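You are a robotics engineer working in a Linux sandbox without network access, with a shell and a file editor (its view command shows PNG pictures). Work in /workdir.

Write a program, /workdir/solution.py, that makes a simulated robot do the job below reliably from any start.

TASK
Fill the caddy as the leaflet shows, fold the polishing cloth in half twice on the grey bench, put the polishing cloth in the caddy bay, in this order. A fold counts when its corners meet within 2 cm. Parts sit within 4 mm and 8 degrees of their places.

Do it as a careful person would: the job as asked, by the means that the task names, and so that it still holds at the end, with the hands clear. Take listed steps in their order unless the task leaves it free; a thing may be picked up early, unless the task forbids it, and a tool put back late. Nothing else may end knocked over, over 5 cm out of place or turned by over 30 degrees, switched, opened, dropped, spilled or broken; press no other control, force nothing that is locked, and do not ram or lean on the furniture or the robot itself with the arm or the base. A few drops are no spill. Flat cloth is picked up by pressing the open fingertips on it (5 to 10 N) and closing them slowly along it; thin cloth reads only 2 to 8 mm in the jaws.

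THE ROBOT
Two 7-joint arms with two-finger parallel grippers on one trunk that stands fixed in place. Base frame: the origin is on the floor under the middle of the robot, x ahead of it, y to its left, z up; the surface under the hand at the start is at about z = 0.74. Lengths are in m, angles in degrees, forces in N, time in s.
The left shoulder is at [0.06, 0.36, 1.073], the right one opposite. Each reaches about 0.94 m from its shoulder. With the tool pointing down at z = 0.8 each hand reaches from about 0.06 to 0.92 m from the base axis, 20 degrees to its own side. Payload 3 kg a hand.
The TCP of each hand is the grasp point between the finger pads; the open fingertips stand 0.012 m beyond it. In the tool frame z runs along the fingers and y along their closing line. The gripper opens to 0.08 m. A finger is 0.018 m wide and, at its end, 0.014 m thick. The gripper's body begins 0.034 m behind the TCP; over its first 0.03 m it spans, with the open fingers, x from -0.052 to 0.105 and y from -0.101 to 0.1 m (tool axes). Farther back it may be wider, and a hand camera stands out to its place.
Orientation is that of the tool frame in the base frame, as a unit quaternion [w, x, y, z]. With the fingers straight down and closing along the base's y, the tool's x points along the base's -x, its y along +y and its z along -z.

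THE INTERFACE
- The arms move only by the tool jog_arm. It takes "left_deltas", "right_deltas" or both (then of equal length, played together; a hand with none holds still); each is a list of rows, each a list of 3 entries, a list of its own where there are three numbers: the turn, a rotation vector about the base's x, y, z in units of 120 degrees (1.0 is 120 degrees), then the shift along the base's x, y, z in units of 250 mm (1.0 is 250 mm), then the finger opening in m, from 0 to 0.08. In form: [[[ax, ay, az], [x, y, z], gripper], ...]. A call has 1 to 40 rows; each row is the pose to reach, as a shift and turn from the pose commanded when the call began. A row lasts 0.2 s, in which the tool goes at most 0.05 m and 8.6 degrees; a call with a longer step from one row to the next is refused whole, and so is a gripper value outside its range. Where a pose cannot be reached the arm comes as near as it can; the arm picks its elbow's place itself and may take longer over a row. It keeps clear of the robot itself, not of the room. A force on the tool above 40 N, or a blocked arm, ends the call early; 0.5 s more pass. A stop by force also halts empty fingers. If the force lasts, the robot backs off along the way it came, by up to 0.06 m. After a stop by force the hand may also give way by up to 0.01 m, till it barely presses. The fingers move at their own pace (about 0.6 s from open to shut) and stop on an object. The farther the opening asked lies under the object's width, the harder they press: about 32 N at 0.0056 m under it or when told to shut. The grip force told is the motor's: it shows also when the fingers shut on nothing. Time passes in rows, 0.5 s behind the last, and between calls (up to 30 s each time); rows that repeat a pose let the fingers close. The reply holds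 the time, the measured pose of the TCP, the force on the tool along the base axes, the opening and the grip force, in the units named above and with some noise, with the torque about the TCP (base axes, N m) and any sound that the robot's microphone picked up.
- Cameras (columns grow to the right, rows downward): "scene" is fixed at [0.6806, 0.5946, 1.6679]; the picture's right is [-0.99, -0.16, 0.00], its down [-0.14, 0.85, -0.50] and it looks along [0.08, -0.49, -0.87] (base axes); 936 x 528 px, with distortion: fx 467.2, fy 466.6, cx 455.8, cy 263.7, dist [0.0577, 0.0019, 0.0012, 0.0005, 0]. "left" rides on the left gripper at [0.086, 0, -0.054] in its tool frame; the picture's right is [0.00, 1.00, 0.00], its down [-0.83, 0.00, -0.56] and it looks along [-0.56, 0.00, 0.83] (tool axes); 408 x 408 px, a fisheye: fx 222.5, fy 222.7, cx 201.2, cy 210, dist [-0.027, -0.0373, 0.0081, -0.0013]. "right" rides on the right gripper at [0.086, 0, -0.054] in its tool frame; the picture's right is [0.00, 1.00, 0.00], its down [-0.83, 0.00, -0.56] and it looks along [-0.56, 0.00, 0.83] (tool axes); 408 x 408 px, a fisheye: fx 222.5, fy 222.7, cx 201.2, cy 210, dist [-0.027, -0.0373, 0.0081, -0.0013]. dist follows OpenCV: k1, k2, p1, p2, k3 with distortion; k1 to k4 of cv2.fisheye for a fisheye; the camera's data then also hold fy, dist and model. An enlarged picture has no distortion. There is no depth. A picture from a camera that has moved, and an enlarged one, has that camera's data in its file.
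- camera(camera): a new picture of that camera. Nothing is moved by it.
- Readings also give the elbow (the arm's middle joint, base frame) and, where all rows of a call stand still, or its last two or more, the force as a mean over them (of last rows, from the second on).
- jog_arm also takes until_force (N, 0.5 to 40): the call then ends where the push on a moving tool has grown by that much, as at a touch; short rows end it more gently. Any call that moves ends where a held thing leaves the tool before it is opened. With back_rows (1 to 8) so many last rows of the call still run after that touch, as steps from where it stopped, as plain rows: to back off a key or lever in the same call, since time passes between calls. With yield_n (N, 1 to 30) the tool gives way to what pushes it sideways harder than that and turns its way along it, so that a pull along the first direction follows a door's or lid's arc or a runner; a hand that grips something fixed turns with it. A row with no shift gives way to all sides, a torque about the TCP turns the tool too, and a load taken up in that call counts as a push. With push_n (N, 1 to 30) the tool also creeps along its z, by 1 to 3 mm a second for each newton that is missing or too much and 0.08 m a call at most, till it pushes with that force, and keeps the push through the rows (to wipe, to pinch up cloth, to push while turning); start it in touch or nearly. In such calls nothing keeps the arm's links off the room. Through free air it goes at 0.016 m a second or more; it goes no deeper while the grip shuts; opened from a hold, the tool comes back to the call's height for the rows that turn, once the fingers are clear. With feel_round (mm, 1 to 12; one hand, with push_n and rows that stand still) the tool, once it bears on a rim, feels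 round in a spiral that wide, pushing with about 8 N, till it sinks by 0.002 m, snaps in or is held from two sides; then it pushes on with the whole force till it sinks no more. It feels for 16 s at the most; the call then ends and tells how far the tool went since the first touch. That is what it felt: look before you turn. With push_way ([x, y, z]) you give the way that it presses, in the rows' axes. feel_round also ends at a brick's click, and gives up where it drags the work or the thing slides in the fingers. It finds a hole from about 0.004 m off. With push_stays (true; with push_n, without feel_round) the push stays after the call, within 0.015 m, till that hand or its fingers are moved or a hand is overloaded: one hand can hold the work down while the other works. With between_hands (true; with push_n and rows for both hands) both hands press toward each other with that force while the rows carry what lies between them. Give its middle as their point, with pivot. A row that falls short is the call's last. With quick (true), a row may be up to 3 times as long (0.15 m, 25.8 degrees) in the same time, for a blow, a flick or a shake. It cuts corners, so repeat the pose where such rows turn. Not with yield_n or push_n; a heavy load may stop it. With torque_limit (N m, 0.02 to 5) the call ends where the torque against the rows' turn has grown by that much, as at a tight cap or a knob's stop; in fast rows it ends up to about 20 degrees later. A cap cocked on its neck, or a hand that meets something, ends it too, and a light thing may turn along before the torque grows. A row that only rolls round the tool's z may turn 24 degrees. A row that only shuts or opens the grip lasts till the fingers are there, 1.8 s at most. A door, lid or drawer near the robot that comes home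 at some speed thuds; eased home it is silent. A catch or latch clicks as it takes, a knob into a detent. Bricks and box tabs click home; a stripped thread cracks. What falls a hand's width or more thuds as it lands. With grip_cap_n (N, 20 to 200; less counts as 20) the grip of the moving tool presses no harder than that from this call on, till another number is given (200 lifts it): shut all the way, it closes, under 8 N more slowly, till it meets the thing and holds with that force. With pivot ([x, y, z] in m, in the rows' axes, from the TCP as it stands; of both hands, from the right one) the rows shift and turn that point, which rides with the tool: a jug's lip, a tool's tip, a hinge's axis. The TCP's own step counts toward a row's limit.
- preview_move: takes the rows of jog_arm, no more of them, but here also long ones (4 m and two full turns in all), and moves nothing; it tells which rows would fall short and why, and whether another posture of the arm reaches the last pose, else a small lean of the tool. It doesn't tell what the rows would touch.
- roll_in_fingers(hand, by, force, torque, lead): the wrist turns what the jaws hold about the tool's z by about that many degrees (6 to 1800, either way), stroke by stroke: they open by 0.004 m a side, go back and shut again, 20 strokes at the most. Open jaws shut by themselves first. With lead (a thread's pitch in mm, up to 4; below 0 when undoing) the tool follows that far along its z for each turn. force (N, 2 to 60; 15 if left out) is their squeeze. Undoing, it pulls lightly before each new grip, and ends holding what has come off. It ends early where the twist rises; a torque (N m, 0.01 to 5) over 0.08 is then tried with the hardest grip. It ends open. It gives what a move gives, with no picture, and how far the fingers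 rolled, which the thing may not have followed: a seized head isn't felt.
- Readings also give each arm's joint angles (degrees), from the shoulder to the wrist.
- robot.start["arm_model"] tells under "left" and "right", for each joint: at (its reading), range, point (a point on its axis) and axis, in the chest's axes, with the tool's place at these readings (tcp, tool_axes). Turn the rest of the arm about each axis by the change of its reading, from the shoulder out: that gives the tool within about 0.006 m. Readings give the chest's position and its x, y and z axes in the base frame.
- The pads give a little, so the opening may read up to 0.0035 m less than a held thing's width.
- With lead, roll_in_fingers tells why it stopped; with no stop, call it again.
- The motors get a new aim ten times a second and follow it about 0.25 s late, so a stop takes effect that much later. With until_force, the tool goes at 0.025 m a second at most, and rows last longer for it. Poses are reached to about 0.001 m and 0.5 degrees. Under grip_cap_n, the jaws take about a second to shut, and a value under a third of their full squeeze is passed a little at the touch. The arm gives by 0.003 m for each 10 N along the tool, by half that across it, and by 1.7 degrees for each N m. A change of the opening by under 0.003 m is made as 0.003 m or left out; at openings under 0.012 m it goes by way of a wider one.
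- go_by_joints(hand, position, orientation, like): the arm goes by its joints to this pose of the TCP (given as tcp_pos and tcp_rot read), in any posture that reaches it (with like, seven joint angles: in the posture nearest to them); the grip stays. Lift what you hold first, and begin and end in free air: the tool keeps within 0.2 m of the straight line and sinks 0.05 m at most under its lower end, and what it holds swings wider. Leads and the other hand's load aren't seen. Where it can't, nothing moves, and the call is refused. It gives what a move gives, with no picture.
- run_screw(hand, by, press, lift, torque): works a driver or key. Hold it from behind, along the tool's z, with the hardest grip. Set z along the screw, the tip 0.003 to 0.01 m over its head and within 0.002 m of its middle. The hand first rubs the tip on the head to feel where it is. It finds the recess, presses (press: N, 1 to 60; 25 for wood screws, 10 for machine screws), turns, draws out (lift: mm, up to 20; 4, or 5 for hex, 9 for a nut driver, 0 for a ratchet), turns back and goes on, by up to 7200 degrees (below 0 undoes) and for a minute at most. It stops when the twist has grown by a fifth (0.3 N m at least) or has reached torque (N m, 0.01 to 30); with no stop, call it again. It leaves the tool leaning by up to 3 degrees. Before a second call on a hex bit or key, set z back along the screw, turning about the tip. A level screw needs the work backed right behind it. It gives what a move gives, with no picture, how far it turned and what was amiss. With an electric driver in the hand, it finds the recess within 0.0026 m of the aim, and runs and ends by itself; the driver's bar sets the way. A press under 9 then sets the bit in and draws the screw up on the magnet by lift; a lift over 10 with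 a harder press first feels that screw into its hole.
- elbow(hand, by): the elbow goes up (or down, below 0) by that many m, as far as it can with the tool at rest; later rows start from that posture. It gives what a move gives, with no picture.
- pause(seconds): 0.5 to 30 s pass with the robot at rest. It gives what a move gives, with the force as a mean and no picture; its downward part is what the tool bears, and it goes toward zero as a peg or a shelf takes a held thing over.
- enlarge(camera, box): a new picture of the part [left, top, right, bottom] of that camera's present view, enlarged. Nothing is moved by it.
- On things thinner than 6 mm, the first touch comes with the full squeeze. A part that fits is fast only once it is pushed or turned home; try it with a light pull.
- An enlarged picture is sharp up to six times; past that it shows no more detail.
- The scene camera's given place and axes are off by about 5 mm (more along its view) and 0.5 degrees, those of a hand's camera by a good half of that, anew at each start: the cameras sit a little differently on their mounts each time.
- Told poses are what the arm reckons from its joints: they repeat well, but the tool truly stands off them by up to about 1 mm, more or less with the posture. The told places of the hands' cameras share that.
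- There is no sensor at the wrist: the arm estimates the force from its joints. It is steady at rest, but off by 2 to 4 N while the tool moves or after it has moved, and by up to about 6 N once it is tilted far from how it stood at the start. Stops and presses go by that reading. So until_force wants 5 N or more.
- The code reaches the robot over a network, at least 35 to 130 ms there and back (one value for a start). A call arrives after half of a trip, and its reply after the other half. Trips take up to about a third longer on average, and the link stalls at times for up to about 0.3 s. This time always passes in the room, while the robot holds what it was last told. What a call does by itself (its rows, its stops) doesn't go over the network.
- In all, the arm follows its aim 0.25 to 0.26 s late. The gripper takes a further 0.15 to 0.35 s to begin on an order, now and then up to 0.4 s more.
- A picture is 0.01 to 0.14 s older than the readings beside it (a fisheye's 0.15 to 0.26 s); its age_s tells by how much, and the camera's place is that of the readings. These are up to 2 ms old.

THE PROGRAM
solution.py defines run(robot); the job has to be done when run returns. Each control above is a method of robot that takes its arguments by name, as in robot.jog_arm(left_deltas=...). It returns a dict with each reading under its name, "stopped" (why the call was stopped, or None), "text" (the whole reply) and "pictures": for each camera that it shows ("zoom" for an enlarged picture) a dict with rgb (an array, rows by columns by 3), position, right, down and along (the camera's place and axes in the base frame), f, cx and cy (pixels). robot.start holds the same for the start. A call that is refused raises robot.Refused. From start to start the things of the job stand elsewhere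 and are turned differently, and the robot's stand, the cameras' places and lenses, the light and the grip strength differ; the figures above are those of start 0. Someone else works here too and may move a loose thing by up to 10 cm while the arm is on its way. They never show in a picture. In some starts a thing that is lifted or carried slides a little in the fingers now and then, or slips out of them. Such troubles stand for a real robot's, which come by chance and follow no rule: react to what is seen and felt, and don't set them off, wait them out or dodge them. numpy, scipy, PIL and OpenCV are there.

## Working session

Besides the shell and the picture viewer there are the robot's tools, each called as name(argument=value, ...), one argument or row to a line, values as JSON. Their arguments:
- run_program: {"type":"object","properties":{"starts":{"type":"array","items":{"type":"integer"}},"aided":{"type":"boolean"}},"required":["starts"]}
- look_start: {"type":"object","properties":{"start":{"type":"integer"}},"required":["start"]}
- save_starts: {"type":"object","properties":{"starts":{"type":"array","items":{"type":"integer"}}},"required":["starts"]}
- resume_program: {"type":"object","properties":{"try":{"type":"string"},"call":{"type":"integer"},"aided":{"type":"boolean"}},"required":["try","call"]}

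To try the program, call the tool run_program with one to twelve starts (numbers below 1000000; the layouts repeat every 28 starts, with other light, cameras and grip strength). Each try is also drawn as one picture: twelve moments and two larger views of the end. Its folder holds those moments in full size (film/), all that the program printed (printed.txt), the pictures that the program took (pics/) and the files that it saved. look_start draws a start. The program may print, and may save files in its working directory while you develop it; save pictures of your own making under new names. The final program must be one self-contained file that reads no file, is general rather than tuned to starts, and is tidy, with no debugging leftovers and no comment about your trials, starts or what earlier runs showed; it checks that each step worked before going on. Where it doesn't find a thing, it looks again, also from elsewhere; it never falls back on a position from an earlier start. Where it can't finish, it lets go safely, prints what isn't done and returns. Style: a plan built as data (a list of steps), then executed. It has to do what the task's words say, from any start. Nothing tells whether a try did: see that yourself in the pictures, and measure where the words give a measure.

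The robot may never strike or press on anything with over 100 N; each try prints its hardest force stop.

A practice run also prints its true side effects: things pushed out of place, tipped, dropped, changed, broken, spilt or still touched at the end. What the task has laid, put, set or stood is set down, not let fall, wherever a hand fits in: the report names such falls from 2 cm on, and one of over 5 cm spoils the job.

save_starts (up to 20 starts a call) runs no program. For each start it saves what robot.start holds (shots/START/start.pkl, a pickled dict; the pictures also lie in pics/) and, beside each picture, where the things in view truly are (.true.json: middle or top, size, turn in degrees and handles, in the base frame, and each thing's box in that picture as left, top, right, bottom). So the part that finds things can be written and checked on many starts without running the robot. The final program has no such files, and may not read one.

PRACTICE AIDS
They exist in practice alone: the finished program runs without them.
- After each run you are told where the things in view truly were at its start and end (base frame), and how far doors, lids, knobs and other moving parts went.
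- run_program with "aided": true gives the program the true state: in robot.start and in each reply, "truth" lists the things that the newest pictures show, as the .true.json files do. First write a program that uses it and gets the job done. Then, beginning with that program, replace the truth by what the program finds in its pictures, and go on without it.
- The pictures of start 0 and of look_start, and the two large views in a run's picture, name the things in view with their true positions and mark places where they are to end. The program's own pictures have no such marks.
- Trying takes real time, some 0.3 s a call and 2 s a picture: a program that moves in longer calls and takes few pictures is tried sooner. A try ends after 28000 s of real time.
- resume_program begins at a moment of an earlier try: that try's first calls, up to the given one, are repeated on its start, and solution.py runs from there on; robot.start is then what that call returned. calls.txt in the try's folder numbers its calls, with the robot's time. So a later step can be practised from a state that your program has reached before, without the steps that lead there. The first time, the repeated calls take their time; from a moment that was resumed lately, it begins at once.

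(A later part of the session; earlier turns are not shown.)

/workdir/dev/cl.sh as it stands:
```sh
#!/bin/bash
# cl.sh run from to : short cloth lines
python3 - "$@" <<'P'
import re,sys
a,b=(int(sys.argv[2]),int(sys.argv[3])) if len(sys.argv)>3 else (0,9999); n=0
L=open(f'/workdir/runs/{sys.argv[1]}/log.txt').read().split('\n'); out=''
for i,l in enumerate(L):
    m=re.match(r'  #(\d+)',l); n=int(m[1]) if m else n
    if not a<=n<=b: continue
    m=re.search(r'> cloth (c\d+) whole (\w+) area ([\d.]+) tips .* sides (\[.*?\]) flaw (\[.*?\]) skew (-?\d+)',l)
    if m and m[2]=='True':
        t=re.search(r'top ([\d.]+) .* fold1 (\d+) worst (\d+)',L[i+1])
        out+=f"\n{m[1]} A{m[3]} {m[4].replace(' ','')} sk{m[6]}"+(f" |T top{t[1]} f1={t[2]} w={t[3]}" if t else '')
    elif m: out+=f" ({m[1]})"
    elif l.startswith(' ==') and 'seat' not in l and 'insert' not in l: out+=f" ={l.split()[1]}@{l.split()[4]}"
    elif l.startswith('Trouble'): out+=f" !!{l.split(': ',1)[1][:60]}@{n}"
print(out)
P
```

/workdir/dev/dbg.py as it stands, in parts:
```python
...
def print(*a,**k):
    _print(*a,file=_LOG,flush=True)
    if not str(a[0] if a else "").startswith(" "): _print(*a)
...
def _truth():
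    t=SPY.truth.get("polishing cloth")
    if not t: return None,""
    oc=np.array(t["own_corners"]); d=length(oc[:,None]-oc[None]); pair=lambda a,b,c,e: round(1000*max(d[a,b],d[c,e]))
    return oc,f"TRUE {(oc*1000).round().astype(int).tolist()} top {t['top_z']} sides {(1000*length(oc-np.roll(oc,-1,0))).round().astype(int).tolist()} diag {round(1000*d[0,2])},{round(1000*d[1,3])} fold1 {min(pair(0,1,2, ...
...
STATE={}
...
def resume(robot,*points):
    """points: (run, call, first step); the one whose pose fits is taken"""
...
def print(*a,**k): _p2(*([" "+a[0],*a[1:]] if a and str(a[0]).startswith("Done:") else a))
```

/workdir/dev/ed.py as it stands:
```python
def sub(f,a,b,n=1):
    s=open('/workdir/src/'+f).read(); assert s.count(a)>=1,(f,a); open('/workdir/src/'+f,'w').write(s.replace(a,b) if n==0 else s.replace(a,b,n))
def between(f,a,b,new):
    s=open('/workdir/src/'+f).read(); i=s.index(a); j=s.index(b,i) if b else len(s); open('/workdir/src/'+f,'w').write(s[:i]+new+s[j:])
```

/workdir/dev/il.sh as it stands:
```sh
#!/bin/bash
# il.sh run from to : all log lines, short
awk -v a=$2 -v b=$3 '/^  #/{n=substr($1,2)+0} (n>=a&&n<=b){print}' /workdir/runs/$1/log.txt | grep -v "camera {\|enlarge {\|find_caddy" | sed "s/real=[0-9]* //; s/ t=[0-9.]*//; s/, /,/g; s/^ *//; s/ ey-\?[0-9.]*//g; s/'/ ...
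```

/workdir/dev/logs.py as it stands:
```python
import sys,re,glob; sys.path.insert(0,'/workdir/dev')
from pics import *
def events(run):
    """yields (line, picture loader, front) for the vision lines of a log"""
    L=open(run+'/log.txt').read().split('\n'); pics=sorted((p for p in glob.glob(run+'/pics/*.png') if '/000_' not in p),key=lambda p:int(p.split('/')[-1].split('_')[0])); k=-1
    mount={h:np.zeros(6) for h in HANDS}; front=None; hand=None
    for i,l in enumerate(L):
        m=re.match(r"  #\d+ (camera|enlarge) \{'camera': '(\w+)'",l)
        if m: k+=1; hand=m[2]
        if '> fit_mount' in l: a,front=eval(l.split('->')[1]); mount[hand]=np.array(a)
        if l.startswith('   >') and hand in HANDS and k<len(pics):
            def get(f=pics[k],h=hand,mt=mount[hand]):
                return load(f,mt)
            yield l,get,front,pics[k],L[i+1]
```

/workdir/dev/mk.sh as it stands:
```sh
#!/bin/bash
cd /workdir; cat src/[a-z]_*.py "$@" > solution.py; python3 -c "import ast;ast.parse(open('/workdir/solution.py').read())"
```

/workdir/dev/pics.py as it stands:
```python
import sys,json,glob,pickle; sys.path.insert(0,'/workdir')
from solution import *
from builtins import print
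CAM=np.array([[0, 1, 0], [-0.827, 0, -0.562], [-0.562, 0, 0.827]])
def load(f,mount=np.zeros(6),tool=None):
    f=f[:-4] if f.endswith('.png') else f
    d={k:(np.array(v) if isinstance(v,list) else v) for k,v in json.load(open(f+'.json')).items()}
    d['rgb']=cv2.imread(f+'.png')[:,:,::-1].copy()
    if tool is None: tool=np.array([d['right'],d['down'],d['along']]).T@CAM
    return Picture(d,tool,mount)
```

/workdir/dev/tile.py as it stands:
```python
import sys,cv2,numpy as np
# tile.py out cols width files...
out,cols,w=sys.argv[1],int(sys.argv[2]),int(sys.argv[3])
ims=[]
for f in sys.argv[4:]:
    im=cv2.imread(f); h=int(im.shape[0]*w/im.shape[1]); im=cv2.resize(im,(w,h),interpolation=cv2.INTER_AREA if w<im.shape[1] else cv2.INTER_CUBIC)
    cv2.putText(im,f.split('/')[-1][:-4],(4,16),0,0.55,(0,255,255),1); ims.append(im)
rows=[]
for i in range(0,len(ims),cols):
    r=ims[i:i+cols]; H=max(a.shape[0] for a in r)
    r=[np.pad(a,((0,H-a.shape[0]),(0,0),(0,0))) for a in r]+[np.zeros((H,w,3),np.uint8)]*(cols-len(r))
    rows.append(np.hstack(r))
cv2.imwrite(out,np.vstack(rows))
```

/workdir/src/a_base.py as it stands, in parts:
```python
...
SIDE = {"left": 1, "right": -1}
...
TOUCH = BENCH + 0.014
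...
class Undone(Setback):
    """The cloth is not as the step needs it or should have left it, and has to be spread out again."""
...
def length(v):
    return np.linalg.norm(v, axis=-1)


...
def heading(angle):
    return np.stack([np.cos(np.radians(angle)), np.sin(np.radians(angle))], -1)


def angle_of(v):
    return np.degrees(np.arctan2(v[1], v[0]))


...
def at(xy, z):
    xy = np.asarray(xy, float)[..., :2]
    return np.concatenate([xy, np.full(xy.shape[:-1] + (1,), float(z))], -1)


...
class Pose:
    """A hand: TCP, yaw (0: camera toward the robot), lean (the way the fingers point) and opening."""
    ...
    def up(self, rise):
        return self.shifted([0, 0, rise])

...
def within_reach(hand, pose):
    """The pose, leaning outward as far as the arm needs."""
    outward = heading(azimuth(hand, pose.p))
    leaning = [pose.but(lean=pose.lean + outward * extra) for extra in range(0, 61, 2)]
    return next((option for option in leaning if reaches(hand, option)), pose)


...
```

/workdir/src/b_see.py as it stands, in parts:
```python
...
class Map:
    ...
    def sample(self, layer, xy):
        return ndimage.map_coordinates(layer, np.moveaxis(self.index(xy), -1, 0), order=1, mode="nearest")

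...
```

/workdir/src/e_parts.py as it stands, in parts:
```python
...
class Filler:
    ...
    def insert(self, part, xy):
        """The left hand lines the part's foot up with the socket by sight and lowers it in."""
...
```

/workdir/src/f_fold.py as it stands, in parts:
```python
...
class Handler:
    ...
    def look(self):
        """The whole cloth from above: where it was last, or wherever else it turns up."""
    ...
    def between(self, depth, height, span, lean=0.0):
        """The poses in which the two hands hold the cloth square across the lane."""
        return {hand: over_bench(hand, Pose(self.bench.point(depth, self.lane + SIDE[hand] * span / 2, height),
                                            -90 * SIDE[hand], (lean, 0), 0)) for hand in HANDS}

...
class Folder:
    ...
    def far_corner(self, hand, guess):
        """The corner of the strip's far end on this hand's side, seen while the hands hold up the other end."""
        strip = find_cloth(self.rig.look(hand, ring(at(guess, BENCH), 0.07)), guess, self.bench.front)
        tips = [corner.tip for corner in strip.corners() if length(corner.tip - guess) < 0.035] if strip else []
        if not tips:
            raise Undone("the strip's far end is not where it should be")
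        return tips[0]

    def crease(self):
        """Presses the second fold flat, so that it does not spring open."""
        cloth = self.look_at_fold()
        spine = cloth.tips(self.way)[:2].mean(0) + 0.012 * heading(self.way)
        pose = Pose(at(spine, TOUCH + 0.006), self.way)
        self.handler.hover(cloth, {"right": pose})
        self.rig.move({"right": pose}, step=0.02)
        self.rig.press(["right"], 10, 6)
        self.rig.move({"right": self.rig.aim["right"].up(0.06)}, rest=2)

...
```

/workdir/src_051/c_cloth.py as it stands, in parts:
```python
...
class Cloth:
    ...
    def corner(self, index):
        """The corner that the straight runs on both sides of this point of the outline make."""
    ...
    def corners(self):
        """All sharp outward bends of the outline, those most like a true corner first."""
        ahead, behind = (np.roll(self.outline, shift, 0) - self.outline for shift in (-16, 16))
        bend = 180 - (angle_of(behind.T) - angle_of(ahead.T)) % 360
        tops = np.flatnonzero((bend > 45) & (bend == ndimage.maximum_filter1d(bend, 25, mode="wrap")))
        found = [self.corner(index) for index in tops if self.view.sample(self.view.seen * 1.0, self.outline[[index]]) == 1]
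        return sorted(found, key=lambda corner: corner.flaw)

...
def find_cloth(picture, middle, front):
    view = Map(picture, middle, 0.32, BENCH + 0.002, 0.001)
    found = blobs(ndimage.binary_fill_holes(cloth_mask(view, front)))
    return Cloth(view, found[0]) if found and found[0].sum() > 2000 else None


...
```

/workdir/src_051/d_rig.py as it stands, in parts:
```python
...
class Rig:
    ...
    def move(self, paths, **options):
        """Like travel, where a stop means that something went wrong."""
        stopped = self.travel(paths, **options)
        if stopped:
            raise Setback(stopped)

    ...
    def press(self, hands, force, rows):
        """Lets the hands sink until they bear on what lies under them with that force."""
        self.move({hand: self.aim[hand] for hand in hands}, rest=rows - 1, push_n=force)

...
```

run_program(
  starts=[22,4,2,3,6,13,14,19],
  aided=true,
)

```text
start 22: the program ran to its end; ended at 552 s after 308 calls; force stops 0; side effects: none; picture: runs/052_start22/film.png
truly, at the start (base frame, m): care caddy middle [0.601, 0.253, 0.752], turned 5.0 degrees; pocket spray middle [0.488, -0.275, 0.789], turned -90.0 degrees; swab tube middle [0.578, -0.275, 0.776], turned -90.0 degrees; dusting brush middle [0.4, -0.246, 0.781], turned -101.0 degrees; polishing cloth middle [0.491, -0.014, 0.755], its own corners [[0.523, 0.052, 0.746], [0.46, 0.009, 0.741], [0.449, -0.133, 0.741], [0.595, 0.013, 0.741]], 25% lying open; grey bench top [0.688, 0.075, 0.74], turned -90.0 degrees; caddy bay top [0.603, 0.225, 0.744], turned 5.0 degrees; care caddy leaflet middle [0.893, 0.155, 0.873], turned -81.0 degrees
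truly, at the end (base frame, m): care caddy middle [0.601, 0.253, 0.752], turned 5.0 degrees; pocket spray middle [0.525, 0.344, 0.793], turned -3.0 degrees; swab tube middle [0.595, 0.351, 0.78], turned 0.0 degrees; dusting brush middle [0.658, 0.357, 0.785], turned -20.0 degrees; polishing cloth middle [0.596, 0.223, 0.748], its own corners [[0.531, 0.153, 0.747], [0.529, 0.153, 0.748], [0.537, 0.148, 0.752], [0.532, 0.153, 0.745]], 26% lying open; grey bench top [0.688, 0.075, 0.74], turned -90.0 degrees; caddy bay top [0.603, 0.225, 0.744], turned 5.0 degrees; care caddy leaflet middle [0.893, 0.155, 0.873], turned -81.0 degrees
The job is done.
2, 10, 10, 2] diag 9,4 fold1 10 worst 10 calls 307

start 4: the program ran to its end; ended at 1041 s after 569 calls; force stops 0; side effects: none; picture: runs/052_start4/film.png
truly, at the start (base frame, m): care caddy middle [0.783, 0.377, 0.752], turned 89.0 degrees; pocket spray middle [0.638, -0.275, 0.789], turned -90.0 degrees; swab tube middle [0.739, -0.257, 0.776], turned -97.0 degrees; dusting brush middle [0.523, -0.277, 0.781], turned -110.0 degrees; polishing cloth middle [0.641, -0.014, 0.755], its own corners [[0.673, 0.052, 0.746], [0.61, 0.009, 0.741], [0.599, -0.133, 0.741], [0.745, 0.013, 0.741]], 25% lying open; grey bench top [0.838, 0.075, 0.74], turned -90.0 degrees; caddy bay top [0.811, 0.377, 0.744], turned 89.0 degrees
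truly, at the end (base frame, m): care caddy middle [0.783, 0.377, 0.752], turned 89.0 degrees; pocket spray middle [0.683, 0.314, 0.793], turned -25.0 degrees; swab tube middle [0.685, 0.383, 0.78], turned -29.0 degrees; dusting brush middle [0.686, 0.447, 0.785], turned -24.0 degrees; polishing cloth middle [0.817, 0.377, 0.748], its own corners [[0.875, 0.303, 0.745], [0.883, 0.315, 0.759], [0.889, 0.306, 0.75], [0.878, 0.306, 0.75]], 27% lying open; grey bench top [0.838, 0.075, 0.74], turned -90.0 degrees; caddy bay top [0.811, 0.377, 0.744], turned 89.0 degrees
Trouble (fold the cloth in half again): the strip's far end is not where it should be
The job is done.

start 2: the program ran to its end; ended at 531 s after 301 calls; force stops 0; side effects: none; picture: runs/052_start2/film.png
truly, at the start (base frame, m): care caddy middle [0.683, 0.342, 0.752], turned 178.0 degrees; pocket spray middle [0.538, -0.225, 0.789], turned -90.0 degrees; swab tube middle [0.615, -0.199, 0.776], turned -89.0 degrees; dusting brush middle [0.434, -0.253, 0.781], turned -110.0 degrees; polishing cloth middle [0.541, 0.036, 0.755], its own corners [[0.573, 0.102, 0.746], [0.51, 0.059, 0.741], [0.499, -0.083, 0.741], [0.645, 0.063, 0.741]], 25% lying open; grey bench top [0.738, 0.125, 0.74], turned -90.0 degrees; caddy bay top [0.684, 0.37, 0.744], turned 178.0 degrees
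truly, at the end (base frame, m): care caddy middle [0.683, 0.342, 0.752], turned 178.0 degrees; pocket spray middle [0.745, 0.242, 0.793], turned -23.0 degrees; swab tube middle [0.675, 0.244, 0.78], turned -25.0 degrees; dusting brush middle [0.611, 0.245, 0.785], turned -46.0 degrees; polishing cloth middle [0.679, 0.378, 0.748], its own corners [[0.613, 0.448, 0.755], [0.614, 0.444, 0.757], [0.613, 0.442, 0.76], [0.618, 0.447, 0.753]], 26% lying open; grey bench top [0.738, 0.125, 0.74], turned -90.0 degrees; caddy bay top [0.683, 0.37, 0.744], turned 178.0 degrees
The job is done.

start 3: the program ran to its end; ended at 581 s after 325 calls; force stops 0; side effects: none; picture: runs/052_start3/film.png
truly, at the start (base frame, m): care caddy middle [0.667, 0.325, 0.752], turned 168.0 degrees; pocket spray middle [0.538, -0.275, 0.789], turned -90.0 degrees; swab tube middle [0.628, -0.25, 0.776], turned -106.0 degrees; dusting brush middle [0.445, -0.274, 0.781], turned -89.0 degrees; polishing cloth middle [0.541, -0.014, 0.755], its own corners [[0.573, 0.052, 0.746], [0.51, 0.009, 0.741], [0.499, -0.133, 0.741], [0.645, 0.013, 0.741]], 25% lying open; grey bench top [0.738, 0.075, 0.74], turned -90.0 degrees; caddy bay top [0.673, 0.353, 0.744], turned 168.0 degrees
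truly, at the end (base frame, m): care caddy middle [0.667, 0.325, 0.752], turned 168.0 degrees; pocket spray middle [0.709, 0.216, 0.793], turned -25.0 degrees; swab tube middle [0.641, 0.23, 0.78], turned -40.0 degrees; dusting brush middle [0.578, 0.245, 0.785], turned -23.0 degrees; polishing cloth middle [0.669, 0.357, 0.748], its own corners [[0.624, 0.444, 0.746], [0.621, 0.445, 0.748], [0.62, 0.44, 0.75], [0.627, 0.439, 0.745]], 26% lying open; grey bench top [0.738, 0.075, 0.74], turned -90.0 degrees; caddy bay top [0.673, 0.353, 0.744], turned 168.0 degrees
Trouble (stand the pocket spray in its socket): stopped in row 3 (left hand): the held thing left the tool; the commanded pose is now the measured one
Trouble (stand the pocket spray in its socket): stopped in row 3 (left hand): the held thing left the tool; the commanded pose is now the measured one
The job is done.
es [4, 5, 9, 6] diag 7,9 fold1 6 worst 9 calls 324

start 6: the program ran to its end; ended at 518 s after 301 calls; force stops 0; side effects: none; picture: runs/052_start6/film.png
truly, at the start (base frame, m): care caddy middle [0.758, 0.331, 0.752], turned 2.0 degrees; pocket spray middle [0.638, -0.225, 0.789], turned -90.0 degrees; swab tube middle [0.729, -0.199, 0.776], turned -121.0 degrees; dusting brush middle [0.543, -0.214, 0.781], turned -82.0 degrees; polishing cloth middle [0.641, 0.036, 0.755], its own corners [[0.673, 0.102, 0.746], [0.61, 0.059, 0.741], [0.599, -0.083, 0.741], [0.745, 0.063, 0.741]], 25% lying open; grey bench top [0.838, 0.125, 0.74], turned -90.0 degrees; caddy bay top [0.759, 0.303, 0.744], turned 2.0 degrees
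truly, at the end (base frame, m): care caddy middle [0.758, 0.331, 0.752], turned 2.0 degrees; pocket spray middle [0.687, 0.426, 0.793], turned -20.0 degrees; swab tube middle [0.757, 0.429, 0.78], turned -52.0 degrees; dusting brush middle [0.82, 0.433, 0.785], turned -15.0 degrees; polishing cloth middle [0.759, 0.298, 0.749], its own corners [[0.684, 0.235, 0.747], [0.685, 0.234, 0.749], [0.691, 0.234, 0.75], [0.688, 0.237, 0.746]], 26% lying open; grey bench top [0.838, 0.125, 0.74], turned -90.0 degrees; caddy bay top [0.759, 0.304, 0.744], turned 2.0 degrees
The job is done.
es [2, 6, 6, 5] diag 8,5 fold1 6 worst 8 calls 300

start 13: the program ran to its end; ended at 600 s after 338 calls; force stops 0; side effects: none; picture: runs/052_start13/film.png
truly, at the start (base frame, m): care caddy middle [0.762, 0.316, 0.752], turned -174.0 degrees; pocket spray middle [0.638, -0.275, 0.789], turned -90.0 degrees; swab tube middle [0.726, -0.263, 0.776], turned -87.0 degrees; dusting brush middle [0.524, -0.257, 0.781], turned -77.0 degrees; polishing cloth middle [0.641, -0.014, 0.755], its own corners [[0.673, 0.052, 0.746], [0.61, 0.008, 0.741], [0.599, -0.133, 0.741], [0.745, 0.013, 0.741]], 25% lying open; grey bench top [0.838, 0.075, 0.74], turned -90.0 degrees; caddy bay top [0.759, 0.344, 0.744], turned -174.0 degrees
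truly, at the end (base frame, m): care caddy middle [0.762, 0.316, 0.752], turned -174.0 degrees; pocket spray middle [0.838, 0.225, 0.793], turned 118.0 degrees; swab tube middle [0.768, 0.219, 0.78], turned -52.0 degrees; dusting brush middle [0.705, 0.211, 0.785], turned -15.0 degrees; polishing cloth middle [0.757, 0.345, 0.748], its own corners [[0.684, 0.409, 0.745], [0.679, 0.409, 0.746], [0.681, 0.403, 0.748], [0.693, 0.411, 0.745]], 27% lying open; grey bench top [0.838, 0.075, 0.74], turned -90.0 degrees; caddy bay top [0.759, 0.344, 0.744], turned -174.0 degrees
Trouble (stand the pocket spray in its socket): stopped in row 3 (left hand): the held thing left the tool; the commanded pose is now the measured one
The job is done.
[5, 7, 15, 9] diag 7,14 fold1 9 worst 15 calls 337

start 14: the program ran to its end; ended at 516 s after 293 calls; force stops 0; side effects: none; picture: runs/052_start14/film.png
truly, at the start (base frame, m): care caddy middle [0.676, 0.477, 0.752], turned 87.0 degrees; pocket spray middle [0.538, -0.225, 0.789], turned -90.0 degrees; swab tube middle [0.632, -0.201, 0.776], turned -89.0 degrees; dusting brush middle [0.451, -0.21, 0.781], turned -101.0 degrees; polishing cloth middle [0.541, 0.036, 0.755], its own corners [[0.573, 0.102, 0.746], [0.51, 0.058, 0.741], [0.499, -0.083, 0.741], [0.645, 0.063, 0.741]], 25% lying open; grey bench top [0.738, 0.125, 0.74], turned -90.0 degrees; caddy bay top [0.704, 0.476, 0.744], turned 87.0 degrees; care caddy leaflet middle [0.95, 0.162, 0.873], turned -83.0 degrees
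truly, at the end (base frame, m): care caddy middle [0.676, 0.477, 0.752], turned 87.0 degrees; pocket spray middle [0.574, 0.416, 0.793], turned -8.0 degrees; swab tube middle [0.578, 0.485, 0.78], turned 11.0 degrees; dusting brush middle [0.58, 0.549, 0.785], turned -14.0 degrees; polishing cloth middle [0.705, 0.477, 0.748], its own corners [[0.772, 0.405, 0.748], [0.766, 0.403, 0.749], [0.763, 0.405, 0.758], [0.772, 0.408, 0.746]], 27% lying open; grey bench top [0.738, 0.125, 0.74], turned -90.0 degrees; caddy bay top [0.704, 0.476, 0.744], turned 87.0 degrees
Trouble (stand the swab tube in its socket): stopped in row 6 (right hand): the held thing left the tool; the commanded pose is now the measured one
The job is done.
, 10, 15, 4] diag 13,8 fold1 10 worst 15 calls 292

start 19: the program ran to its end; ended at 542 s after 314 calls; force stops 0; side effects: none; picture: runs/052_start19/film.png
truly, at the start (base frame, m): care caddy middle [0.718, 0.419, 0.752], turned 163.0 degrees; pocket spray middle [0.588, -0.275, 0.789], turned -90.0 degrees; swab tube middle [0.683, -0.256, 0.776], turned -64.0 degrees; dusting brush middle [0.496, -0.27, 0.781], turned -83.0 degrees; polishing cloth middle [0.591, -0.014, 0.755], its own corners [[0.623, 0.052, 0.746], [0.56, 0.009, 0.741], [0.549, -0.133, 0.741], [0.695, 0.013, 0.741]], 25% lying open; grey bench top [0.788, 0.075, 0.74], turned -90.0 degrees; caddy bay top [0.726, 0.446, 0.744], turned 163.0 degrees; care caddy leaflet middle [0.99, 0.096, 0.873], turned -93.0 degrees
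truly, at the end (base frame, m): care caddy middle [0.718, 0.419, 0.752], turned 163.0 degrees; pocket spray middle [0.751, 0.306, 0.793], turned -19.0 degrees; swab tube middle [0.684, 0.326, 0.78], turned 38.0 degrees; dusting brush middle [0.623, 0.345, 0.785], turned -12.0 degrees; polishing cloth middle [0.721, 0.446, 0.748], its own corners [[0.681, 0.535, 0.747], [0.68, 0.534, 0.748], [0.679, 0.531, 0.75], [0.683, 0.533, 0.745]], 26% lying open; grey bench top [0.788, 0.075, 0.74], turned -90.0 degrees; caddy bay top [0.726, 0.446, 0.744], turned 163.0 degrees
The job is done.
es [2, 4, 7, 3] diag 5,4 fold1 4 worst 7 calls 313
```

```bash
cd /workdir; for s in 22 4 2 3 6 13 14 19; do echo "## $s $(dev/cl.sh 052_start$s | tr '\n' ' ' | sed 's/A0\.[0-9]* //g; s/\[[0-9,]*\] //g' | cut -c1-1500)"; done
```

```text
## 22  =spread@157 c159 sk12 |T top0.792 f1=142 w=206 =peel@159 =take_next_corner@168 (c170) =lay_away@178 c188 sk20 |T top0.755 f1=288 w=413 =square_up@188 c199 sk0 |T top0.751 f1=290 w=410 =fold_once@199 c201 sk1 |T top0.751 f1=290 w=410 c220 sk-1 |T top0.747 f1=5 w=295 =fold_again@220 c222 sk-1 |T top0.747 f1=5 w=295 c234 sk-1 |T top0.747 f1=5 w=294 =scoop@234 (c247) (c248) c259 sk-2 |T top0.762 f1=5 w=6 =crease@259 c261 sk-1 |T top0.762 f1=5 w=6 =stow@266 c269 sk-0 |T top0.757 f1=5 w=6 c281 sk3 |T top0.756 f1=6 w=6 =scoop@284 =settle@300 c306 sk-0 |T top0.758 f1=10 w=10 
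## 4  =spread@144 c146 sk12 |T top0.792 f1=142 w=206 =peel@146 =take_next_corner@155 (c157) =lay_away@165 c175 sk16 |T top0.752 f1=287 w=417 =square_up@175 c186 sk5 |T top0.751 f1=290 w=416 =fold_once@186 c188 sk4 |T top0.751 f1=290 w=416 c206 sk-1 |T top0.753 f1=11 w=292 =fold_again@206 c208 sk-2 |T top0.753 f1=11 w=292 c220 sk4 |T top0.753 f1=9 w=292 =scoop@220 (c233) (c234) !!the strip's far end is not where it should be@234 =put_down@234 =spread@237 c246 sk4 |T top0.759 f1=16 w=129 =peel@246 =take_next_corner@254 (c256) =take_next_corner@257 (c259) =lay_away@267 c277 sk11 |T top0.772 f1=265 w=298 =peel@277 =take_next_corner@285 (c287) =take_next_corner@288 (c290) =take_next_corner@291 (c293) =lay_toward@302 c314 sk22 |T top0.78 f1=270 w=301 =peel@314 =take_next_corner@323 (c325) =take_next_corner@326 (c328) =take_next_corner@329 (c331) =take_next_corner@332 (c334) =put_down@334 c344 sk61 |T top0.793 f1=187 w=211 =peel@344 =take_next_corner@351 (c353) =take_next_corner@354 c356 sk28 |T top0.906 f1=224 w=255 =take_next_corner@357 (c359) =lay_toward@367 c380 sk-26 |T top0.76 f1=283 w=402 =relay@380 =lay_toward@387 c399 sk-34 |T top0.762 f1=278 w=411 =relay@399 =lay_toward@406 c418 sk-19 |T top0.766 f1=244 w=387 =peel@418 =take_next_corner@427 (c429) =lay_away@438 c448 sk-18 |T top0.754 f1=284 w=415 =square_up@448 c459 sk-4 |T top0.755 f1=284 w=413 =fold_once@459 c461 sk-4 |T top0.755 f1=284 w=413 c479 sk-0 |T top0.754 f1=18 w=297 =fold_again@479 c481 sk1 |T top0.754 f1=18 w=297 c
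## 2  =spread@148 c151 sk11 |T top0.792 f1=142 w=206 =peel@151 =take_next_corner@160 (c162) =lay_away@170 c180 sk18 |T top0.755 f1=285 w=416 =square_up@180 c191 sk-2 |T top0.75 f1=289 w=413 =fold_once@191 c193 sk-1 |T top0.75 f1=289 w=413 c212 sk3 |T top0.746 f1=5 w=296 =fold_again@212 c214 sk2 |T top0.746 f1=5 w=296 c226 sk-4 |T top0.746 f1=6 w=295 =scoop@226 (c239) (c240) c250 sk2 |T top0.761 f1=4 w=9 =crease@250 c252 sk3 |T top0.761 f1=4 w=9 =stow@257 c260 sk3 |T top0.757 f1=4 w=9 c272 sk3 |T top0.756 f1=5 w=10 =scoop@274 =settle@291 c299 sk-1 |T top0.76 f1=5 w=10 
## 3  !!stopped in row 3 (left hand): the held thing left the tool; @61 !!stopped in row 3 (left hand): the held thing left the tool; @75 =spread@172 c175 sk13 |T top0.792 f1=142 w=206 =peel@175 =take_next_corner@184 (c186) =lay_away@194 c204 sk21 |T top0.753 f1=288 w=416 =square_up@204 c215 sk1 |T top0.75 f1=290 w=412 =fold_once@215 c217 sk3 |T top0.75 f1=290 w=412 c236 sk-1 |T top0.747 f1=5 w=296 =fold_again@236 c238 sk-1 |T top0.747 f1=5 w=296 c250 sk1 |T top0.746 f1=5 w=295 =scoop@250 (c263) (c264) c274 sk-1 |T top0.762 f1=4 w=5 =crease@274 c276 sk-1 |T top0.762 f1=4 w=5 =stow@281 c284 sk1 |T top0.755 f1=4 w=5 c296 sk1 |T top0.755 f1=4 w=6 =scoop@298 =settle@315 c323 sk-2 |T top0.759 f1=6 w=9 
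## 6  =spread@146 c148 sk11 |T top0.792 f1=142 w=206 =peel@148 =take_next_corner@157 (c159) =take_next_corner@160 (c162) =lay_away@170 c181 sk17 |T top0.756 f1=283 w=413 =square_up@181 c192 sk3 |T top0.75 f1=290 w=415 =fold_once@192 c194 sk3 |T top0.75 f1=290 w=415 c212 sk1 |T top0.75 f1=6 w=294 =fold_again@212 c214 sk1 |T top0.75 f1=6 w=294 c226 sk1 |T top0.749 f1=6 w=294 =scoop@226 (c239) (c240) c252 sk3 |T top0.758 f1=7 w=11 =crease@252 c254 sk4 |T top0.758 f1=7 w=11 =stow@259 c262 sk3 |T top0.755 f1=6 w=10 c274 sk5 |T top0.755 f1=9 w=14 =scoop@276 =settle@293 c299 sk5 |T top0.77 f1=6 w=8 
## 13  !!stopped in row 3 (left hand): the held thing left the tool; @61 =stand_up@68 =spread@183 c186 sk12 |T top0.792 f1=141 w=206 =peel@186 =take_next_corner@196 (c198) =lay_away@206 c216 sk23 |T top0.751 f1=289 w=417 =square_up@216 c227 sk1 |T top0.749 f1=292 w=412 =fold_once@227 c229 sk2 |T top0.749 f1=292 w=412 c247 sk-1 |T top0.755 f1=11 w=295 =fold_again@247 c249 sk0 |T top0.755 f1=11 w=295 c261 sk4 |T top0.754 f1=10 w=294 =scoop@261 (c274) (c275) c287 sk4 |T top0.765 f1=10 w=11 =crease@287 c289 sk3 |T top0.765 f1=10 w=11 =stow@294 c297 sk7 |T top0.755 f1=10 w=11 c309 sk-4 |T top0.755 f1=8 w=11 =scoop@311 =settle@328 c336 sk-1 |T top0.761 f1=9 w=15 
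## 14  !!stopped in row 6 (right hand): the held thing left the tool;@84 =spread@144 c146 sk11 |T top0.792 f1=141 w=206 =peel@146 =take_next_corner@155 (c157) =lay_away@165 c175 sk19 |T top0.755 f1=287 w=417 =square_up@175 c186 sk1 |T top0.752 f1=288 w=412 =fold_once@186 c188 sk-0 |T top0.752 f1=288 w=412 c207 sk6 |T top0.754 f1=10 w=298 =fold_again@207 c209 sk5 |T top0.754 f1=10 w=298 c221 sk-4 |T top0.754 f1=11 w=297 =scoop@221 (c234) (c235) c245 sk3 |T top0.762 f1=5 w=12 =crease@245 c247 sk1 |T top0.762 f1=5 w=12 =stow@252 c255 sk3 |T top0.755 f1=5 w=11 c267 sk3 |T top0.755 f1=6 w=12 =scoop@269 =settle@286 c291 sk-8 |T top0.76 f1=10 w=15 
## 19  =spread@154 c156 sk12 |T top0.792 f1=142 w=206 =peel@156 =take_next_corner@165 (c167) =lay_away@175 c185 sk21 |T top0.755 f1=283 w=416 =square_up@185 c196 sk1 |T top0.749 f1=290 w=412 =fold_once@196 c198 sk3 |T top0.749 f1=290 w=412 c216 sk4 |T top0.75 f1=5 w=297 =fold_again@216 c218 sk4 |T top0.75 f1=5 w=297 c231 sk-1 |T top0.748 f1=5 w=296 =scoop@231 (c244) (c245) c256 sk4 |T top0.758 f1=5 w=8 =crease@256 c258 sk6 |T top0.758 f1=5 w=8 =stow@263 c266 sk4 |T top0.756 f1=5 w=8 c278 sk-5 |T top0.755 f1=5 w=9 =scoop@280 =settle@305 c312 sk-0 |T top0.76 f1=4 w=7 
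```

View /workdir/runs/052_start4/film.png

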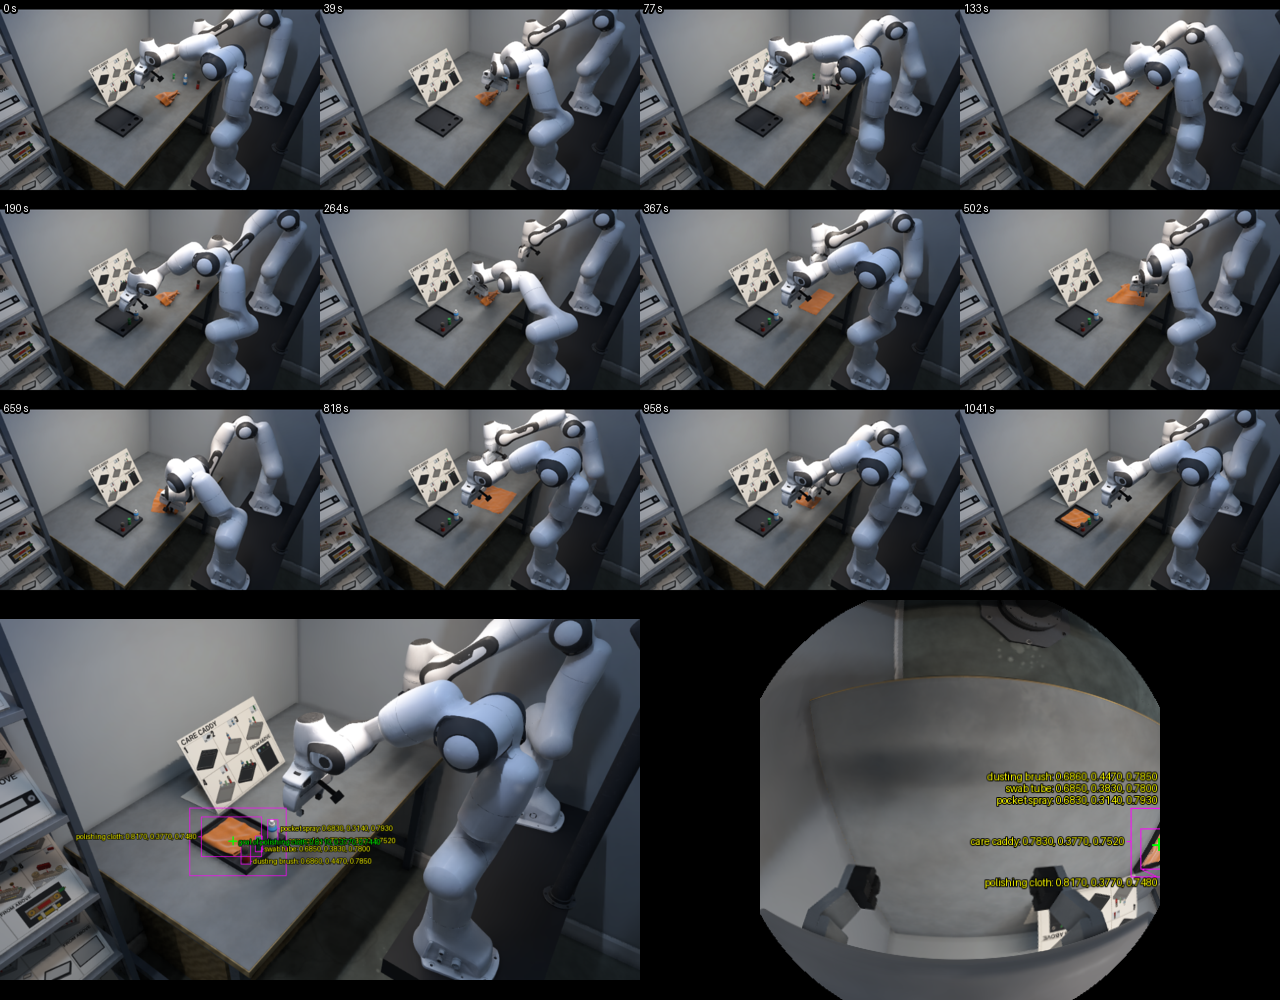

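```bash
cd /workdir; dev/cl.sh 052_start4 479 600; dev/il.sh 052_start4 228 235 230; F=""; for s in 22 4 2 3 6 13 14 19; do F="$F $(ls runs/052_start$s/c[0-9]*.png | tail -1)"; done; python3 dev/tile.py out/a.png 5 360 $F runs/052_start4/c233.png runs/052_start4/c234.png
```

```text
c479 A0.0458 [304,147,306,145] sk-0 |T top0.754 f1=18 w=297 =fold_again@479
c481 A0.0457 [303,147,305,146] sk1 |T top0.754 f1=18 w=297
c493 A0.0455 [147,307,143,301] sk3 |T top0.754 f1=17 w=296 =scoop@493 (c506) (c507)
c519 A0.0240 [156,151,161,152] sk4 |T top0.759 f1=15 w=24 =crease@519
c521 A0.0240 [156,150,160,151] sk4 |T top0.759 f1=15 w=24 =stow@526
c529 A0.0240 [152,151,160,153] sk2 |T top0.759 f1=15 w=23
c541 A0.0238 [148,151,151,158] sk-4 |T top0.759 f1=17 w=27 =scoop@543 =settle@560
c566 A0.0255 [155,155,154,160] sk-2 |T top0.76 f1=14 w=20
#228 n=1  l [0.4292,0.0319,0.7496] F[-1.0,2.1,-0.3] w0.056 | r [0.4301,-0.0733,0.7505] F[-1.4,-0.4,-0.5] w0.056 
#229 n=1  l [0.4302,0.0326,0.7499] F[-1.3,1.3,0.6] w0.03 | r [0.4301,-0.0734,0.7505] F[-1.4,-0.4,-0.4] w0.03 
#230 n=1  l [0.425,0.0336,0.7564] F[1.2,2.5,-1.0] w0.024 | r [0.4249,-0.0751,0.7566] F[-0.8,0.6,-0.5] w0.023 
#231 n=1 {grip_cap_n: 40} l [0.425,0.0335,0.7565] F[1.3,2.5,-0.6] w0.0025 | r [0.4255,-0.0748,0.7569] F[-1.3,0.1,-0.2] w0.0025 
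#232 n=14  l [0.5589,0.0357,0.8744] F[-0.2,0.4,-0.3] w0.0025 | r [0.5592,-0.0724,0.8747] F[0.8,-0.5,-0.8] w0.0025 
> cloth c233 whole False area 0.0124 tips [[552,57],[556,-28],[706,-16],[706,59]] sides [85,151,76,154] flaw [1.3,2.9,0.5,0.5] skew -4
TRUE [[703,60,744],[560,51,875],[559,55,874],[702,51,742]] top 0.875 sides [194,4,195,9] diag 194,195 fold1 9 worst 195
> cloth c234 whole False area 0.0122 tips [[552,-8],[551,-93],[719,-81],[707,-18]] sides [85,168,64,155] flaw [1.6,1.1,0.9,0.7] skew 9
TRUE [[703,60,744],[560,51,875],[559,55,874],[702,51,742]] top 0.875 sides [194,4,195,9] diag 194,195 fold1 9 worst 195
Trouble (fold the cloth in half again): the strips far end is not where it should be
== put_down at call 234 real 712
#235 n=15  l [0.6831,0.013,0.7674] F[0.0,-1.5,1.2] w0.0025 | r [0.6833,-0.0927,0.7677] F[-0.5,1.2,0.7] w0.0025 
```

View /workdir/out/a.png

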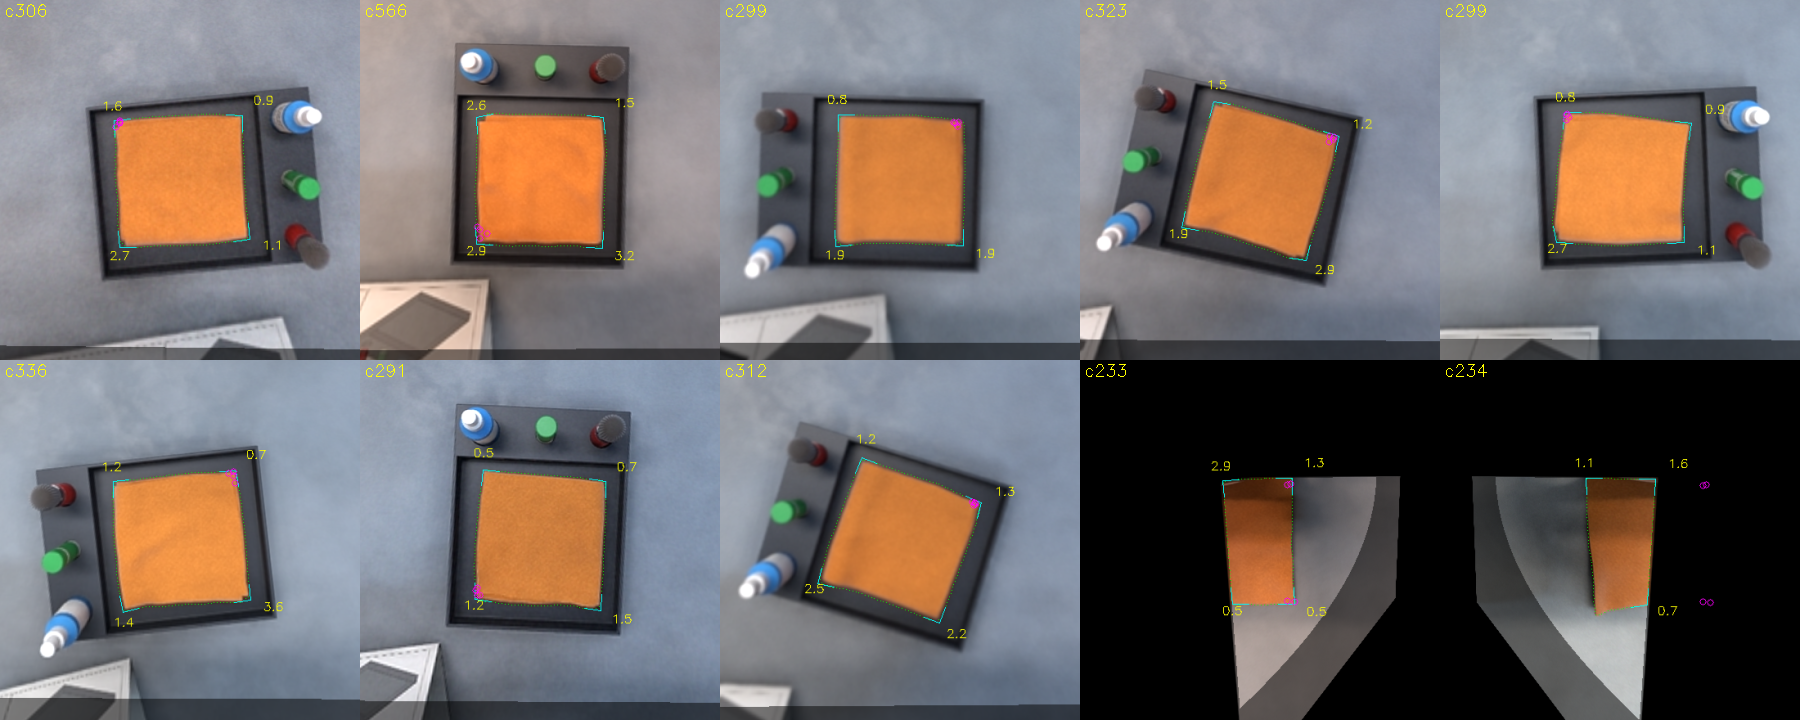

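```bash
cd /tmp; cat > /tmp/fc.py <<'E'
import sys,re; sys.path.insert(0,'/workdir/dev')
from logs import *
for l,get,front,f,nx in events('/workdir/runs/052_start4'):
    if 'cloth c234' in l:
        c=find_cloth(get(),np.array([0.705,-0.09]),front); o=c.outline
        ahead, behind = (np.roll(o, shift, 0) - o for shift in (-16, 16))
        bend = 180 - (angle_of(behind.T) - angle_of(ahead.T)) % 360
        tops = np.flatnonzero((bend > 45) & (bend == ndimage.maximum_filter1d(bend, 25, mode="wrap")))
        print([(o[i].round(3).tolist(),repr(c.view.sample(c.view.seen*1.0,o[[i]])[0])) for i in tops])
E
python3 /tmp/fc.py; cd /workdir; python3 - <<'E'
import re,glob,numpy as np
for run in sorted(glob.glob('runs/052_*')):
    L=open(run+'/log.txt').read().split('\n'); want=0
    for i,l in enumerate(L):
        if '== fold_once' in l: want=2; print(run[5:])
        if want and '> cloth' in l and 'whole True' in l:
            want-=1; T=np.array(eval(re.search(r'TRUE (\[\[.*?\]\])',L[i+1])[1]))
            print('   ',re.search(r'tips (.*) flaw',l)[1].replace(' ',''),'T',str(T.tolist()).replace(' ',''),L[i+1].split('fold1')[1][:4])
E
```

```text
052_start13
    [[489,77],[485,-216],[775,-228],[783,75]]sides[293,290,303,294] T [[491,78,741],[486,-212,741],[774,-222,741],[783,72,741]]  292
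    [[489,67],[496,-230],[648,-232],[644,75]]sides[297,151,308,155] T [[491,68,742],[497,-223,746],[498,-226,745],[502,69,741]]  11 
052_start14
    [[394,121],[384,-171],[676,-183],[683,116]]sides[293,292,300,289] T [[395,119,741],[385,-171,742],[673,-185,741],[681,108,742]]  288
    [[394,107],[400,-194],[548,-198],[546,108]]sides[301,148,306,152] T [[394,103,746],[398,-187,746],[404,-195,746],[396,99,744]]  10 
052_start19
    [[442,118],[436,-176],[726,-190],[733,116]]sides[294,291,306,290] T [[442,118,741],[435,-173,741],[724,-183,741],[732,110,741]]  290
    [[445,111],[447,-191],[597,-194],[598,110]]sides[303,150,304,153] T [[445,109,746],[446,-183,745],[446,-188,744],[448,106,744]]  5 w
052_start2
    [[390,109],[382,-186],[676,-193],[680,105]]sides[295,294,298,289] T [[391,109,741],[385,-183,741],[673,-193,742],[680,100,741]]  289
    [[393,99],[394,-200],[543,-203],[544,99]]sides[299,149,302,152] T [[393,98,746],[396,-195,746],[395,-198,745],[396,95,744]]  5 w
052_start22
    [[341,98],[334,-196],[621,-210],[634,91]]sides[294,287,301,293] T [[342,98,741],[334,-193,741],[620,-204,741],[632,87,741]]  290
    [[344,91],[343,-208],[494,-210],[496,92]]sides[299,151,302,152] T [[345,90,745],[347,-202,746],[344,-205,745],[348,87,743]]  5 w
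052_start3
    [[389,81],[387,-211],[674,-221],[681,79]]sides[292,287,300,292] T [[390,81,741],[388,-209,742],[673,-218,741],[680,75,741]]  290
    [[392,75],[393,-225],[544,-226],[545,77]]sides[299,150,302,153] T [[393,74,745],[397,-218,746],[394,-222,745],[395,70,744]]  5 w
052_start4
    [[492,121],[486,-172],[770,-188],[784,113]]sides[293,285,301,292] T [[492,121,741],[486,-170,742],[774,-185,741],[782,106,742]]  290
    [[493,106],[500,-189],[646,-192],[647,113]]sides[294,146,305,154] T [[493,105,743],[501,-182,749],[498,-187,748],[504,104,741]]  11 
052_start4
    [[473,83],[494,-210],[788,-188],[768,107]]sides[293,295,295,297] T [[764,106,746],[776,-184,755],[494,-206,746],[481,78,751]]  284
    [[503,115],[500,-189],[647,-191],[649,114]]sides[304,147,306,145] T [[502,114,741],[498,-182,741],[498,-183,753],[507,101,753]]  18 
052_start6
    [[490,115],[485,-180],[769,-195],[782,107]]sides[296,285,302,293] T [[492,116,741],[486,-177,741],[774,-188,741],[782,103,741]]  290
    [[493,110],[497,-189],[645,-191],[645,114]]sides[300,148,305,152] T [[494,110,745],[498,-180,750],[497,-184,747],[498,106,743]]  6 wTraceback (most recent call last):
  File "/tmp/fc.py", line 5, in <module>
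    c=find_cloth(get(),np.array([0.705,-0.09]),front); o=c.outline
  File "/workdir/solution.py", line 1673, in find_cloth
    c=_fc(picture,*a,**k); oc,txt=_truth()
                                  ~~~~~~^^
  File "/workdir/solution.py", line 1657, in _truth
    t=SPY.truth.get("polishing cloth")
      ^^^
NameError: name 'SPY' is not defined. Did you mean: 'Spy'?
```

```bash
cd /workdir; dev/mk.sh; cd /tmp; python3 /tmp/fc.py; cd /workdir; for s in 14 4 22 13; do grep "== settle\|== crease" runs/052_start$s/log.txt | tr '\n' ' '; echo; done; dev/il.sh 052_start14 280 292 170
```

```text
[([0.553, -0.091], 'np.float64(1.0)'), ([0.719, -0.079], 'np.float64(1.0)'), ([0.706, -0.019], 'np.float64(1.0)'), ([0.553, -0.009], 'np.float64(1.0)')]
 == crease at call 245 real 757  == settle at call 286 real 959 
 == crease at call 519 real 1841  == settle at call 560 real 2025 
 == crease at call 259 real 766  == settle at call 300 real 952 
 == crease at call 287 real 806  == settle at call 328 real 988 
#280 n=1 {grip_cap_n: 40} l [0.3246,-0.0231,0.7578] F[0.6,1.2,1.7] w0.0042 
#281 n=15  l [0.4218,-0.0229,1.0699] F[-1.3,-1.1,-0.6] w0.0042 
#282 n=29  l [0.6454,0.5404,1.0696] F[-0.9,-0.2,-2.1] w0.0042 
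#284 n=23  l [0.7534,0.4222,0.7701] F[-1.7,-0.5,-0.4] w0.0042 
#285 n=1  l [0.7535,0.4221,0.7701] F[-1.3,-1.4,-0.6] w0.0202 
#286 n=8  l [0.7611,0.4149,0.8351] F[-0.6,-1.1,-0.9] w0.0202 
Done: lay the cloth in the bay
== settle at call 286 real 959
#287 n=1  l [0.7608,0.4153,0.8739] F[0.4,-1.7,-0.3] w0.0202 
#288 n=11  l [0.6169,0.4788,1.0589] F[0.5,-0.1,-0.4] w0.0202 
#290 n=6  l [0.7048,0.4775,1.0445] F[-1.6,-0.9,-0.3] w0.0202 
> cloth c291 whole True area 0.0251 tips [[632,561],[619,412],[777,401],[791,556]] sides [150,159,155,158] flaw [0.7,0.5,1.2,1.5] skew -8
TRUE [[772,405,748],[766,403,749],[763,405,758],[772,408,746]] top 0.76 sides [6,10,15,4] diag 13,8 fold1 10 worst 15
Done: see that the cloth lies within the bay
#292 n=8  l [0.5197,0.3301,0.9997] F[-0.8,-0.6,-0.4] w0.0797 
The job is done.
,10,15,4] diag 13,8 fold1 10 worst 15 calls 292
```

```bash
cd /workdir; cat > /tmp/e3.py <<'E'
import sys; sys.path.insert(0,'/workdir/dev')
from ed import *
sub('c_cloth.py',"self.view.sample(self.view.seen * 1.0, self.outline[[index]]) == 1]","self.view.sample(self.view.seen * 1.0, self.outline[[index]]) > 0.5]")
between('f_fold.py','        tips = [corner.tip for corner in strip.corners()','    def crease','''        tip = strip.corner(np.argmax(strip.outline @ heading(45 * SIDE[hand]))).tip if strip else None
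        if tip is None or length(tip - guess) > 0.035:
            raise Undone("the strip's far end is not where it should be")
        return tip

''')
E
python3 /tmp/e3.py
cat > dev/pt.py <<'E'
POINTS=[("052_start14",286,(9,10)),("052_start4",560,(9,10)),("052_start22",300,(9,10)),("052_start13",328,(9,10))]
E
cat > dev/t7.py <<'E'
def run(robot):
    rig,plan,k=resume(robot,*POINTS); h=STATE["Handler"]; b=STATE["Bench"]
    a=rig.aim["left"]; trail=heading(a.yaw-90)
    def rep(tag): 
        rig.move({"left":a.up(0.15)}); rig.look("left"); print(tag,_truth()[1])
    rep("before")
    for back in (0.012,0.0):
        pose=within_reach("left",Pose(at(a.p[:2]-trail*back,TOUCH+0.012),a.yaw,grip=0.002))
        rig.move({"left":[pose.up(0.05),pose]},step=0.03); rig.press(["left"],7,6); rig.move({"left":rig.aim["left"].up(0.04)},step=0.01)
        rep(f"pat {back}")
E
dev/mk.sh dev/dbg.py dev/pt.py dev/t7.py
```

```text
(no output)
```

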